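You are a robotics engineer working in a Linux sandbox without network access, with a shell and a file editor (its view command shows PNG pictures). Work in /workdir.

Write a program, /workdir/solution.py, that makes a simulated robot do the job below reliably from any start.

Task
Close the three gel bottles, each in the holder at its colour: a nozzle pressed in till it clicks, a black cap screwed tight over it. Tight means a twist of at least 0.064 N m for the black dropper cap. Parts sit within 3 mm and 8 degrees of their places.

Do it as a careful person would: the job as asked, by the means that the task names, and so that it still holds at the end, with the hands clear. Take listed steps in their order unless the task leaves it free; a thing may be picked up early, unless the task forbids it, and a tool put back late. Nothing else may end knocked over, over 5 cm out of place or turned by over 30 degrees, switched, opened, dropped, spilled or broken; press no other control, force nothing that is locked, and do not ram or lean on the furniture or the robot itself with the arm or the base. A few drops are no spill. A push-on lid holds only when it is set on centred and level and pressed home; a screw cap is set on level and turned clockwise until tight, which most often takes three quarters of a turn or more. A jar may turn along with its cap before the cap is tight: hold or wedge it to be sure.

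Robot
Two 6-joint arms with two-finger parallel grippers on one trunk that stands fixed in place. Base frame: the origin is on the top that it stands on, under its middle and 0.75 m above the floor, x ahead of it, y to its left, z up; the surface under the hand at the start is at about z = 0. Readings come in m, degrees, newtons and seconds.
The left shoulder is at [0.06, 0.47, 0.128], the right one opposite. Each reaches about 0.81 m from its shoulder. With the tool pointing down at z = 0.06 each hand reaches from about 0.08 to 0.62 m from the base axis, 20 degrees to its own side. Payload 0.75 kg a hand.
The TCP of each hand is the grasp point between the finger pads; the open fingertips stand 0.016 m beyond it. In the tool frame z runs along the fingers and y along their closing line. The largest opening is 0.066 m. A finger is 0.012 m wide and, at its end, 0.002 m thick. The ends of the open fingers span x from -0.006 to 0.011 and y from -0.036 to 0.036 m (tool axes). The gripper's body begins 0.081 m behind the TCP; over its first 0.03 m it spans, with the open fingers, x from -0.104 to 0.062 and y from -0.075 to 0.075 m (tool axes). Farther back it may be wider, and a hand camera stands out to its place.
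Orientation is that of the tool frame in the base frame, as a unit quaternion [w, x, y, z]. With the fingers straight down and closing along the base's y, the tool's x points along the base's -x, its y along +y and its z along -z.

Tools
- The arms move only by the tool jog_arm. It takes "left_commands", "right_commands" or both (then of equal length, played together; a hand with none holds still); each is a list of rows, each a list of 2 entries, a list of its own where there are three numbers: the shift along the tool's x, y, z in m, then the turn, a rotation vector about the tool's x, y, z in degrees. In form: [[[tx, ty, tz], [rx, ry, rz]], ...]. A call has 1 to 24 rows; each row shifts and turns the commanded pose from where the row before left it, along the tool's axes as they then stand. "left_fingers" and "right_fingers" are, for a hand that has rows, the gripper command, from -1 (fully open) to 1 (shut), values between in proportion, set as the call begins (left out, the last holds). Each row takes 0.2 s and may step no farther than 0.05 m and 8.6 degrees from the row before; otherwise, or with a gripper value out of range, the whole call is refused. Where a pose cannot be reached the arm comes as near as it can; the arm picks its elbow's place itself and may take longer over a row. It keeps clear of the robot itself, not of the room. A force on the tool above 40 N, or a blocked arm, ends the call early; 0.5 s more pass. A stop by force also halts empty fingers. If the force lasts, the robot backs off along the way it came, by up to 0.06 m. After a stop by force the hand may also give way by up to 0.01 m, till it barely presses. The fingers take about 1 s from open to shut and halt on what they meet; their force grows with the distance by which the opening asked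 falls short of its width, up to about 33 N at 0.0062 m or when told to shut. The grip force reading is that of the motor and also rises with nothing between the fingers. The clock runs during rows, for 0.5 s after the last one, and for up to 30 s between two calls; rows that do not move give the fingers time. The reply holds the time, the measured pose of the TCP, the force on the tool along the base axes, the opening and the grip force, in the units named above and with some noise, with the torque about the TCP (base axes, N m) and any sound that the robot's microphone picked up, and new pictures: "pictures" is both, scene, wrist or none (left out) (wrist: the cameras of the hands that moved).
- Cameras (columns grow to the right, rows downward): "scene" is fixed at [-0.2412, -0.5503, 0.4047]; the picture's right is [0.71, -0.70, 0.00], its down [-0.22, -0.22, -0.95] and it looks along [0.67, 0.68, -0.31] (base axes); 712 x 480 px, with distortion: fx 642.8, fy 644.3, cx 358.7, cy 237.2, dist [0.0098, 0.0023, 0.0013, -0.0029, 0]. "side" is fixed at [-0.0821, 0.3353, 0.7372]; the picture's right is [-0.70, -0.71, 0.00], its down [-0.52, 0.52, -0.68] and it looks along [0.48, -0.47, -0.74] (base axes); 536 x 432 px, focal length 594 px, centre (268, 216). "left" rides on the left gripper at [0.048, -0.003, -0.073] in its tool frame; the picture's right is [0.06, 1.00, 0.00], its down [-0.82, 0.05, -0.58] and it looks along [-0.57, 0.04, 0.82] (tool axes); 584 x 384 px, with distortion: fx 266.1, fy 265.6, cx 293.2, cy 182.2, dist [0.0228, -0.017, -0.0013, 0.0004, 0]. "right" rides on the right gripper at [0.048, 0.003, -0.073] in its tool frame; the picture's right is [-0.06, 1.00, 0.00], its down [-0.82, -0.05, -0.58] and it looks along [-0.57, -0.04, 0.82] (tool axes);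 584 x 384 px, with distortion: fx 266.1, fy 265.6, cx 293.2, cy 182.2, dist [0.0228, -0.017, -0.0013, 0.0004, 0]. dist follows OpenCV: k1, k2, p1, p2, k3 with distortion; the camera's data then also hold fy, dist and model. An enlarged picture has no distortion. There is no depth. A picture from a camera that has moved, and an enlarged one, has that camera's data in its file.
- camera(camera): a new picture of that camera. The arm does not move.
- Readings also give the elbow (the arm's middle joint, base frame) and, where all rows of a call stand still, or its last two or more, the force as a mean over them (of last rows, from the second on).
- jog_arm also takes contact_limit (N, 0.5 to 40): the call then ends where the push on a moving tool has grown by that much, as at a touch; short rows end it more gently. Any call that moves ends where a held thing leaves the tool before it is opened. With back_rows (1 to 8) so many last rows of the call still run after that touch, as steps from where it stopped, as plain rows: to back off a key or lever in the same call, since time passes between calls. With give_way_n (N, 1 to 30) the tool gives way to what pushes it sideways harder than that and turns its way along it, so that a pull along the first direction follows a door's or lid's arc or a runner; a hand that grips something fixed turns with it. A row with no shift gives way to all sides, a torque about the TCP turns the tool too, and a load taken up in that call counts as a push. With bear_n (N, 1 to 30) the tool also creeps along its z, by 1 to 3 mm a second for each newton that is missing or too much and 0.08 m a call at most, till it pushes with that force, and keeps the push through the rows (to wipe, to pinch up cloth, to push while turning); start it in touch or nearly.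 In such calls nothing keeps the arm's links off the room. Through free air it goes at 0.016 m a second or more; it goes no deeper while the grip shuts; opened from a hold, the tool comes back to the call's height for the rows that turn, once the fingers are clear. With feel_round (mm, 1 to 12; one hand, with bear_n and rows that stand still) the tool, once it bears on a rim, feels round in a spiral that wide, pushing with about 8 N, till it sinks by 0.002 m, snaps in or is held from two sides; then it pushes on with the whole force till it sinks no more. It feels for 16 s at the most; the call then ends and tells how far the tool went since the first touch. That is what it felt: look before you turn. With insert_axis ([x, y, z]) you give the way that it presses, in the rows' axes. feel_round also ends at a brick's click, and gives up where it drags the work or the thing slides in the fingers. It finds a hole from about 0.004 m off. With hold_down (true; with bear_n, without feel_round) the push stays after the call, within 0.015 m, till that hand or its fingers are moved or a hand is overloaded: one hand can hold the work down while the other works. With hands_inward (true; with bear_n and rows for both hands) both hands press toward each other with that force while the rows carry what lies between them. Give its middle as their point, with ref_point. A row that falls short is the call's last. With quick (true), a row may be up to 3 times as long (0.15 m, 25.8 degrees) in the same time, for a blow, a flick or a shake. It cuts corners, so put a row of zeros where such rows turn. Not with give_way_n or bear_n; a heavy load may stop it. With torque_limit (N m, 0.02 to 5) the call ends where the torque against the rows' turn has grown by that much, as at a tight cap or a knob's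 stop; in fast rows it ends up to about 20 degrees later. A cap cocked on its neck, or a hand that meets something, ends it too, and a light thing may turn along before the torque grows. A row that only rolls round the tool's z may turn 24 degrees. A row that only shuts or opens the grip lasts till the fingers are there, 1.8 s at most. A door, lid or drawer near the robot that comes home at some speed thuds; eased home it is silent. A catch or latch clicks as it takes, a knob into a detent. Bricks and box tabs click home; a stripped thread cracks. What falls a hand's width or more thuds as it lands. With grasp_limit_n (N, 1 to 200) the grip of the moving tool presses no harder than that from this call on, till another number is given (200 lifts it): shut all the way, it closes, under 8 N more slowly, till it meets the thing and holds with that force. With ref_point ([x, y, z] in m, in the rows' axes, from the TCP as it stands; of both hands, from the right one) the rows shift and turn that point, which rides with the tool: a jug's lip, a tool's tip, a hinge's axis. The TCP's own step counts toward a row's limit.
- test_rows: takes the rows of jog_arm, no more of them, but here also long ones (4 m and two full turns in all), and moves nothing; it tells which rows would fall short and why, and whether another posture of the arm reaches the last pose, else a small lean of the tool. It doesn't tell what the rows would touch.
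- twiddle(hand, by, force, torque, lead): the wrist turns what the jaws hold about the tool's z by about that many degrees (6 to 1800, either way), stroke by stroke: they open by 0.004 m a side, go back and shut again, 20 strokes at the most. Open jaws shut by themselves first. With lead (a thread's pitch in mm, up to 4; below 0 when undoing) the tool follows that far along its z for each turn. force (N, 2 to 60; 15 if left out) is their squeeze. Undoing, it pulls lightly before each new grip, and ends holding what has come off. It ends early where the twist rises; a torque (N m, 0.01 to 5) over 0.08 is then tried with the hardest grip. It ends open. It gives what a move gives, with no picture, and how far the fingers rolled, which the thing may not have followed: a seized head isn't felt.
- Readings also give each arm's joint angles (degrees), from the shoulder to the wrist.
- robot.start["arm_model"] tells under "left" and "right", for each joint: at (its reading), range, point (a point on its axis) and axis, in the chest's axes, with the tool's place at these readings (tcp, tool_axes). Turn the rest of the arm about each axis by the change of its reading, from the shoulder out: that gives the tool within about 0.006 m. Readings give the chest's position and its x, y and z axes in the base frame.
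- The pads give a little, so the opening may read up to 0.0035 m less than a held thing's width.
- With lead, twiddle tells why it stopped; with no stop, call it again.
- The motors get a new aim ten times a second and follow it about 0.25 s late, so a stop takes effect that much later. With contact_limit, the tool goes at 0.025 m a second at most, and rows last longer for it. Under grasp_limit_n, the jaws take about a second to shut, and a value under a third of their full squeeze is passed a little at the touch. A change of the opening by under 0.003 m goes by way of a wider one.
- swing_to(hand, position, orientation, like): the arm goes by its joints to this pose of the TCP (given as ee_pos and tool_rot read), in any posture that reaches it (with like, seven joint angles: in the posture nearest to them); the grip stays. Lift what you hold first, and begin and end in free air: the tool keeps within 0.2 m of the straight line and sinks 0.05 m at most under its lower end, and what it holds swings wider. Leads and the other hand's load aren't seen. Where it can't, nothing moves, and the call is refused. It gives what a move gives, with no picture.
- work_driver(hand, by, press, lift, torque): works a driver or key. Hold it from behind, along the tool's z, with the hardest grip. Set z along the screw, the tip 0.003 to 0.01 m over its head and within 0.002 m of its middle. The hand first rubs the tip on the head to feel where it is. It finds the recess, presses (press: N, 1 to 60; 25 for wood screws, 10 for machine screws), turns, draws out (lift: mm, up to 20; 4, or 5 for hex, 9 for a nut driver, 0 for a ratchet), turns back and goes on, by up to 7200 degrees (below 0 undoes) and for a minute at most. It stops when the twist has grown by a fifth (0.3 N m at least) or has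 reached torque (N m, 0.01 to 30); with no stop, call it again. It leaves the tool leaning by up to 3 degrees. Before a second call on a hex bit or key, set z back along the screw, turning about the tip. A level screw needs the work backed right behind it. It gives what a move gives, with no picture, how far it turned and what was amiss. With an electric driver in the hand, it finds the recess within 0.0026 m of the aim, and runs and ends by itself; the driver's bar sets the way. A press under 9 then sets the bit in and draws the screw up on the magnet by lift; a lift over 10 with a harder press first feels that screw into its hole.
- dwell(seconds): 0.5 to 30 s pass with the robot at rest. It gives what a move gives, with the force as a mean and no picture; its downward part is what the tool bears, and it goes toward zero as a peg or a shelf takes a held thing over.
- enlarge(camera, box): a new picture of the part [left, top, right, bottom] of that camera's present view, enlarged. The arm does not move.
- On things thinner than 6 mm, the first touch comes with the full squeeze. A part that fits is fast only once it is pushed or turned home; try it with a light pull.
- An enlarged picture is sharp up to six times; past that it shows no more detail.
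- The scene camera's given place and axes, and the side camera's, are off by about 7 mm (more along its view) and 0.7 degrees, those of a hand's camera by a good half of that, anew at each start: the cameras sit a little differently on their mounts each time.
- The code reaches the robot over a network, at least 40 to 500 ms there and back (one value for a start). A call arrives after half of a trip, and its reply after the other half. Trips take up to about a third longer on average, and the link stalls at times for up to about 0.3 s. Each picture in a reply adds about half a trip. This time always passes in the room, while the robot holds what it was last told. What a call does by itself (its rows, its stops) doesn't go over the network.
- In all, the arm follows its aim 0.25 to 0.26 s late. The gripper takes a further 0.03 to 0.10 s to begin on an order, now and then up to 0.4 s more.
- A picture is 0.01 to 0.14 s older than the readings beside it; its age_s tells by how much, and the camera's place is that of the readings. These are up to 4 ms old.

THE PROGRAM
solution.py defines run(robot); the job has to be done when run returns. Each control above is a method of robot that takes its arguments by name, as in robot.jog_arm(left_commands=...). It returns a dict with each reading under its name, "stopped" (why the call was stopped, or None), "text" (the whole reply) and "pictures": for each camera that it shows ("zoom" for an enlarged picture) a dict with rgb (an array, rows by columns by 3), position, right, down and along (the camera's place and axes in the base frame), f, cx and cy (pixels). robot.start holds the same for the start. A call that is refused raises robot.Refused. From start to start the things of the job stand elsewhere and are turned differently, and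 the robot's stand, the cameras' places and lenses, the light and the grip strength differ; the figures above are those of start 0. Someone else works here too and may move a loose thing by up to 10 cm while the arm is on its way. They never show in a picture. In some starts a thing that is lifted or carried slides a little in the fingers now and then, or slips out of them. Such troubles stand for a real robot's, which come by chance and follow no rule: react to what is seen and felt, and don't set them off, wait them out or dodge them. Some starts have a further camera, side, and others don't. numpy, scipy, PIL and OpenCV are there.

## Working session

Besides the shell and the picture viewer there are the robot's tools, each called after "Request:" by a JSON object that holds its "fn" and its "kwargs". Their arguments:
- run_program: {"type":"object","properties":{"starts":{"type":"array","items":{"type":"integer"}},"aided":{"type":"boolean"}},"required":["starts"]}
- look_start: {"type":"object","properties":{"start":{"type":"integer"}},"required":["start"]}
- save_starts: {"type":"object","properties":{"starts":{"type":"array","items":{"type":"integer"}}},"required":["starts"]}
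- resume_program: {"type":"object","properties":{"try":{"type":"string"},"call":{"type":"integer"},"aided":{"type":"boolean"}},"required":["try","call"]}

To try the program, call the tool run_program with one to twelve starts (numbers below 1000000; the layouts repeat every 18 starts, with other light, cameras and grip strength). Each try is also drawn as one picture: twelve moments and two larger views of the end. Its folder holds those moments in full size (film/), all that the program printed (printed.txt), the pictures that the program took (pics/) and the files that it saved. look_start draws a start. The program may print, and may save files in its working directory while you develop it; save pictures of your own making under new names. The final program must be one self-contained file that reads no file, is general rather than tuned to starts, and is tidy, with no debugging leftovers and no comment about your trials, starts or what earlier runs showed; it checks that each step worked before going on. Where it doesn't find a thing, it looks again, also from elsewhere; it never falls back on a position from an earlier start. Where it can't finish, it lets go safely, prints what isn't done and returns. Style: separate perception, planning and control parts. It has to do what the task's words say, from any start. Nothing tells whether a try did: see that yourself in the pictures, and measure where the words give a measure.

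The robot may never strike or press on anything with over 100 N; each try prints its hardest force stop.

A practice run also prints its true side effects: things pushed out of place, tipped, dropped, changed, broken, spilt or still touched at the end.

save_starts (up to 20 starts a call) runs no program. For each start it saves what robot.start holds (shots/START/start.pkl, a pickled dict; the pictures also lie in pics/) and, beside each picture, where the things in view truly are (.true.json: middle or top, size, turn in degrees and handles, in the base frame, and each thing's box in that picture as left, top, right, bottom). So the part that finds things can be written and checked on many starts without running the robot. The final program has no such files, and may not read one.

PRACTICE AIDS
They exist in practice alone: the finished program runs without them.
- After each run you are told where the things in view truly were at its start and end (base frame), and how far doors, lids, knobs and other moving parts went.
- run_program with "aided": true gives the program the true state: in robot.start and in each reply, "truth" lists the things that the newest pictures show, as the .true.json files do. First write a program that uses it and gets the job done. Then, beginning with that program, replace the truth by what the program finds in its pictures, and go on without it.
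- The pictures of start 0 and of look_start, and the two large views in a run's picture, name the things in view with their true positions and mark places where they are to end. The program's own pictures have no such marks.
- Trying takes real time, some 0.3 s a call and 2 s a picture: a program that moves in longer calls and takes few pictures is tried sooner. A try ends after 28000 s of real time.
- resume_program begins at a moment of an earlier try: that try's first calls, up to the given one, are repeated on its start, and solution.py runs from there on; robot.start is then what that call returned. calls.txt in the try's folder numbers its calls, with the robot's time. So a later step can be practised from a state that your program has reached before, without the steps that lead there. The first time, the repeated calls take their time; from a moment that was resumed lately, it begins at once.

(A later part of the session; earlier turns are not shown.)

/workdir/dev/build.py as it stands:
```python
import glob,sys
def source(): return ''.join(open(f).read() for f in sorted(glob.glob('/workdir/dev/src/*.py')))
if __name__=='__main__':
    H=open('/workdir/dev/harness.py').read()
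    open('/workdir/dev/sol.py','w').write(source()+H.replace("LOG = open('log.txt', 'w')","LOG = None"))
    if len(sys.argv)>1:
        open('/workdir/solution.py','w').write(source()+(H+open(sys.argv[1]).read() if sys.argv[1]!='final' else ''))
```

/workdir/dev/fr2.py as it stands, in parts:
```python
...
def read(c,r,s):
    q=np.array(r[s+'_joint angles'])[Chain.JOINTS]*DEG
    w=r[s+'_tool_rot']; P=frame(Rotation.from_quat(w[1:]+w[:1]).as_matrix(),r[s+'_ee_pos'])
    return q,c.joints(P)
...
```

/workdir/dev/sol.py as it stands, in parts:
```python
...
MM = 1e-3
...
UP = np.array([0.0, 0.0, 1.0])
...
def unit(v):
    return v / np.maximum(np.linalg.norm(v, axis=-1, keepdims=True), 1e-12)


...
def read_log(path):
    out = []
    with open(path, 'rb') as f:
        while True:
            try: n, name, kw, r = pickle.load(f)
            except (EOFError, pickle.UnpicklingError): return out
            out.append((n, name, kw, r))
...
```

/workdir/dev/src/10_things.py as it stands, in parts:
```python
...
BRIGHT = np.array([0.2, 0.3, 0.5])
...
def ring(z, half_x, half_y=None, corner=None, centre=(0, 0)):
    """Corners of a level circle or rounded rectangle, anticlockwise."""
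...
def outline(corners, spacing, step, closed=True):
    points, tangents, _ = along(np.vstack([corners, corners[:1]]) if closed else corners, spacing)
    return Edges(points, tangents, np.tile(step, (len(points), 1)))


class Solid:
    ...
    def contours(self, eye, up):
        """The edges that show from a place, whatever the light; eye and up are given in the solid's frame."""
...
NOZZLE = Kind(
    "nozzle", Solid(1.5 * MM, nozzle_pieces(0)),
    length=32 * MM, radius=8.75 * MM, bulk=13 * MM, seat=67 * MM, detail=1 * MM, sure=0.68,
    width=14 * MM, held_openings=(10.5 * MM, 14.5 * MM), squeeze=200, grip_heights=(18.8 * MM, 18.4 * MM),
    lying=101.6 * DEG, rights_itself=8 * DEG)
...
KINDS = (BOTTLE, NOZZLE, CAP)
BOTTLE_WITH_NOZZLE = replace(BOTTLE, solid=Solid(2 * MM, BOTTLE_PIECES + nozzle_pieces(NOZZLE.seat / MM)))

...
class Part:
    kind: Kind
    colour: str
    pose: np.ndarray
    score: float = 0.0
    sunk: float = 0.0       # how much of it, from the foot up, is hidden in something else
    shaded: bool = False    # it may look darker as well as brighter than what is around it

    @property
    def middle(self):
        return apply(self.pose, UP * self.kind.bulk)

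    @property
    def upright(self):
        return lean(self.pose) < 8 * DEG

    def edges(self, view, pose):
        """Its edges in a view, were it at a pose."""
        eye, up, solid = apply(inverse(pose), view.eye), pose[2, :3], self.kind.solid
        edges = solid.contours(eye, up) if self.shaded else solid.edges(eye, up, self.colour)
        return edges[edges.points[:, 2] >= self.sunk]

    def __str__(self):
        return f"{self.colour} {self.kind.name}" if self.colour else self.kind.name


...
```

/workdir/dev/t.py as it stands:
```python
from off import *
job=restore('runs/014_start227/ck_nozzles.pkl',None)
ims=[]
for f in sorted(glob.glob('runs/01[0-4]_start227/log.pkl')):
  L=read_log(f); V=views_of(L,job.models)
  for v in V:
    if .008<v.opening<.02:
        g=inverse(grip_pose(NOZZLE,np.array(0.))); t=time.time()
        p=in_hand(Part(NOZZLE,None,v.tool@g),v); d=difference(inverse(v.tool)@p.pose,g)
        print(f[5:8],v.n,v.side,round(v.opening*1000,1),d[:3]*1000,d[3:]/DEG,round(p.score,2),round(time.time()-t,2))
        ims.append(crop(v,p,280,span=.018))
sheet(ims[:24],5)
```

View /workdir/dev/m.png

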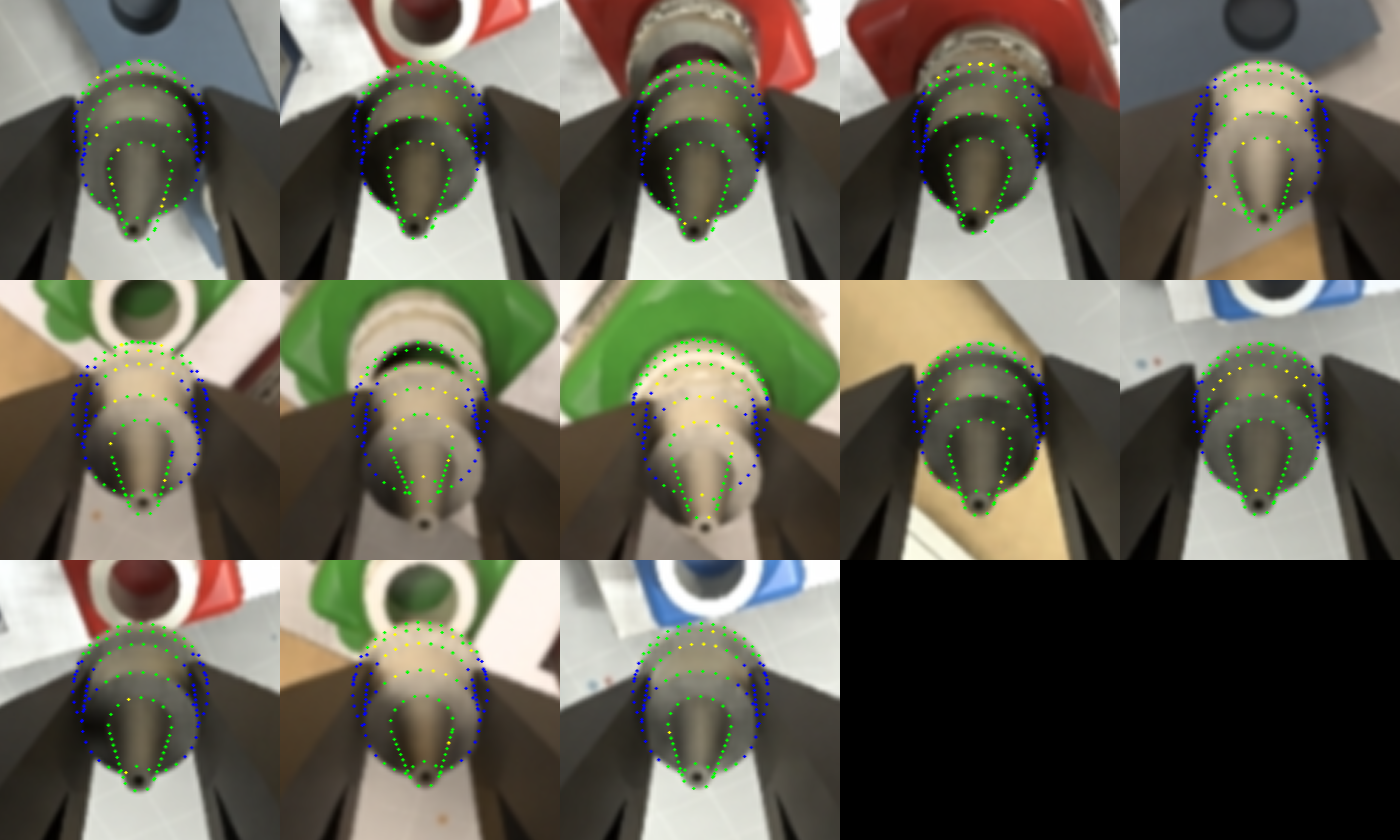

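```bash
cd /workdir; python3 - <<'E'
p='dev/src/10_things.py'; s=open(p).read()
s=s.replace('''BOTTLE_WITH_NOZZLE =''','''NOZZLE_HOLE = outline(ring(NOZZLE.length, 0.7 * MM), 0.25 * MM, -1.5 * BRIGHT)
BOTTLE_WITH_NOZZLE =''')
s=s.replace('''        edges = solid.contours(eye, up) if self.shaded else solid.edges(eye, up, self.colour)
''','''        edges = solid.contours(eye, up) if self.shaded else solid.edges(eye, up, self.colour)
        if self.shaded and unit(eye - UP * NOZZLE.length)[2] > 0.6:
            edges = edges + NOZZLE_HOLE
''')
s=s.replace("    shaded: bool = False    # it may look darker as well as brighter than what is around it","    shaded: bool = False    # a nozzle in the hand's shadow, darker or brighter than what is around it")
open(p,'w').write(s)
E
python3 dev/build.py; OMP_NUM_THREADS=1 python3 dev/t.py; python3 - <<'E'
import sys; sys.path.insert(0,'/workdir/dev')
from off import *
L=read_log('runs/014_start227/log.pkl')
for n,name,kw,r in L:
    if n in (186,336): print(kw, r['text'], {k:v for k,v in r.items() if k not in('text','pictures','truth') and not k.startswith('left')})
E
```

```text
013 179 right 15.8 [ 0.37 -0.16 -3.17] [ 0.33  3.12 -0.01] 0.73 0.35
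013 181 right 15.8 [ 0.48 -0.13 -4.23] [-0.41  1.82  0.01] 0.91 0.28
013 183 right 15.8 [ 0.54 -0.03 -4.  ] [-0.75  2.29  0.02] 0.91 0.32
013 200 right 15.8 [ 6.1  -0.12 -1.51] [ 0.09 21.05 -0.02] 0.81 0.36
013 221 left 12.3 [-0.45 -0.06 -1.97] [0.21 1.18 0.  ] 0.82 0.33
013 223 left 12.3 [ 0.65  0.01 -1.36] [ 0.2   3.93 -0.01] 0.79 0.35
013 225 left 12.3 [-0.46 -0.02 -0.92] [ 0.03  2.25 -0.  ] 0.77 0.35
013 242 left 12.3 [ 4.82 -0.08 -0.27] [ 0.36 13.53 -0.04] 0.79 0.31
013 261 right 15.9 [-1.99 -0.06 -3.24] [-0.12 -0.16  0.  ] 0.9 0.29
013 263 right 15.9 [-2.03 -0.04 -3.35] [-0.19 -0.39  0.  ] 0.88 0.3
014 178 right 12.1 [ 0.67 -0.11 -1.06] [-0.07  0.3  -0.  ] 0.88 0.39
014 203 left 12.4 [ 1.    0.07 -0.26] [ 0.26  1.97 -0.01] 0.81 0.33
014 235 right 12.5 [ 0.26 -0.02  1.1 ] [-0.3  -0.69 -0.  ] 0.87 0.31
{'right_commands': [[[0.00021655153218225198, -3.83142565310024e-05, 0.002971856135623674], [0.09964156105292292, 0.3438705842764783, -0.03188991338706008]], [[0.00021582608813622284, -3.5083177956807265e-05, 0.002970636480493602], [0.09976089422662117, 0.3438965802972668, -0.032308744815739254]], [[0.0002150984692536606, -3.186289816534127e-05, 0.002969409306152568], [0.09987984739192046, 0.3439222464525781, -0.03272659175112827]], [[0.00021436869404702075, -2.865342494950962e-05, 0.002968174631720319], [0.09999841431154319, 0.34394758521207075, -0.03314345382484397]]]} clock: 309.7
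left_ee_pos: [0.2382, 0.4036, 0.2576]
left_tool_rot: [-0.003, 0.025, 1.0, 0.0]
left_force: [1.8, -0.9, 0.0]
left_wrist_torque: [0.03, -0.04, 0.02]
left_opening: 0.0659
left_grasp_force: 0.2
left_joint angles: [20.4, -31.5, 0.0, 113.4, 0.1, 98.4, 17.4]
left_elbow: [-0.0405, 0.5057, 0.4173]
right_ee_pos: [0.2335, 0.0265, 0.11]
right_tool_rot: [-0.031, -0.537, 0.843, -0.012]
right_force: [-3.7, -5.7, 15.9]
right_wrist_torque: [0.25, 0.01, -0.03]
right_opening: 0.0125
right_grasp_force: 28.7
right_joint angles: [70.4, 40.2, 0.0, 51.7, 1.0, 91.8, 5.3]
right_elbow: [0.1395, -0.2437, 0.3175]
right joints allow a turn about the tool's z of: [170.0, -180.0]
chest position: [0.0, -0.0002, 0.1279]
chest axes: [[1.0, 0.0, 0.0001], [0.0, 1.0, 0.0], [-0.0001, 0.0, 1.0]]
heard: snap {'stopped': None, 'clock': 309.7, 'right_ee_pos': [0.2335, 0.0265, 0.11], 'right_tool_rot': [-0.031, -0.537, 0.843, -0.012], 'right_force': [-3.7, -5.7, 15.9], 'right_wrist_torque': [0.25, 0.01, -0.03], 'right_opening': 0.0125, 'right_grasp_force': 28.7, 'right_joint angles': [70.4, 40.2, 0.0, 51.7, 1.0, 91.8, 5.3], 'right_elbow': [0.1395, -0.2437, 0.3175], "right joints allow a turn about the tool's z of": [170.0, -180.0], 'chest position': [0.0, -0.0002, 0.1279], 'chest axes': [[1.0, 0.0, 0.0001], [0.0, 1.0, 0.0], [-0.0001, 0.0, 1.0]], 'heard': 'snap'}
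{'right_commands': [[[0.0, 0.0, 0.0], [4.301308436417597e-17, 2.8894449935746485e-16, 6.666666666666667]], [[0.0, 0.0, 0.0], [2.1589470998940063e-16, 1.889762735204384e-16, 6.66666666666667]], [[0.0, 0.0, 0.0], [6.513200248020108e-17, 3.018303949935987e-16, 6.666666666666665]]]} clock: 565.0
left_ee_pos: [0.2372, 0.4033, 0.2582]
left_tool_rot: [0.0, 0.025, 1.0, 0.003]
left_force: [0.4, -0.1, 0.3]
left_wrist_torque: [-0.05, -0.01, 0.0]
left_opening: 0.0659
left_grasp_force: 0.1
left_joint angles: [20.9, -31.7, 0.0, 113.4, -0.2, 98.4, 18.0]
left_elbow: [-0.0389, 0.5096, 0.4123]
right_ee_pos: [0.2293, 0.0236, 0.1]
right_tool_rot: [0.011, 0.921, -0.39, 0.002]
right_force: [1.1, 1.6, 6.7]
right_wrist_torque: [-0.01, -0.15, 0.32]
right_opening: 0.025
right_grasp_force: 17.7
right_joint angles: [71.1, 37.0, 0.0, 59.2, -0.2, 85.1, -63.0]
right_elbow: [0.1345, -0.2518, 0.3334]
right joints allow a turn about the tool's z of: [230.0, -110.0]
chest position: [0.0, -0.0002, 0.1279]
chest axes: [[1.0, 0.0, 0.0], [0.0, 1.0, 0.0], [0.0, 0.0, 1.0]] {'stopped': None, 'clock': 565.0, 'right_ee_pos': [0.2293, 0.0236, 0.1], 'right_tool_rot': [0.011, 0.921, -0.39, 0.002], 'right_force': [1.1, 1.6, 6.7], 'right_wrist_torque': [-0.01, -0.15, 0.32], 'right_opening': 0.025, 'right_grasp_force': 17.7, 'right_joint angles': [71.1, 37.0, 0.0, 59.2, -0.2, 85.1, -63.0], 'right_elbow': [0.1345, -0.2518, 0.3334], "right joints allow a turn about the tool's z of": [230.0, -110.0], 'chest position': [0.0, -0.0002, 0.1279], 'chest axes': [[1.0, 0.0, 0.0], [0.0, 1.0, 0.0], [0.0, 0.0, 1.0]]}
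```

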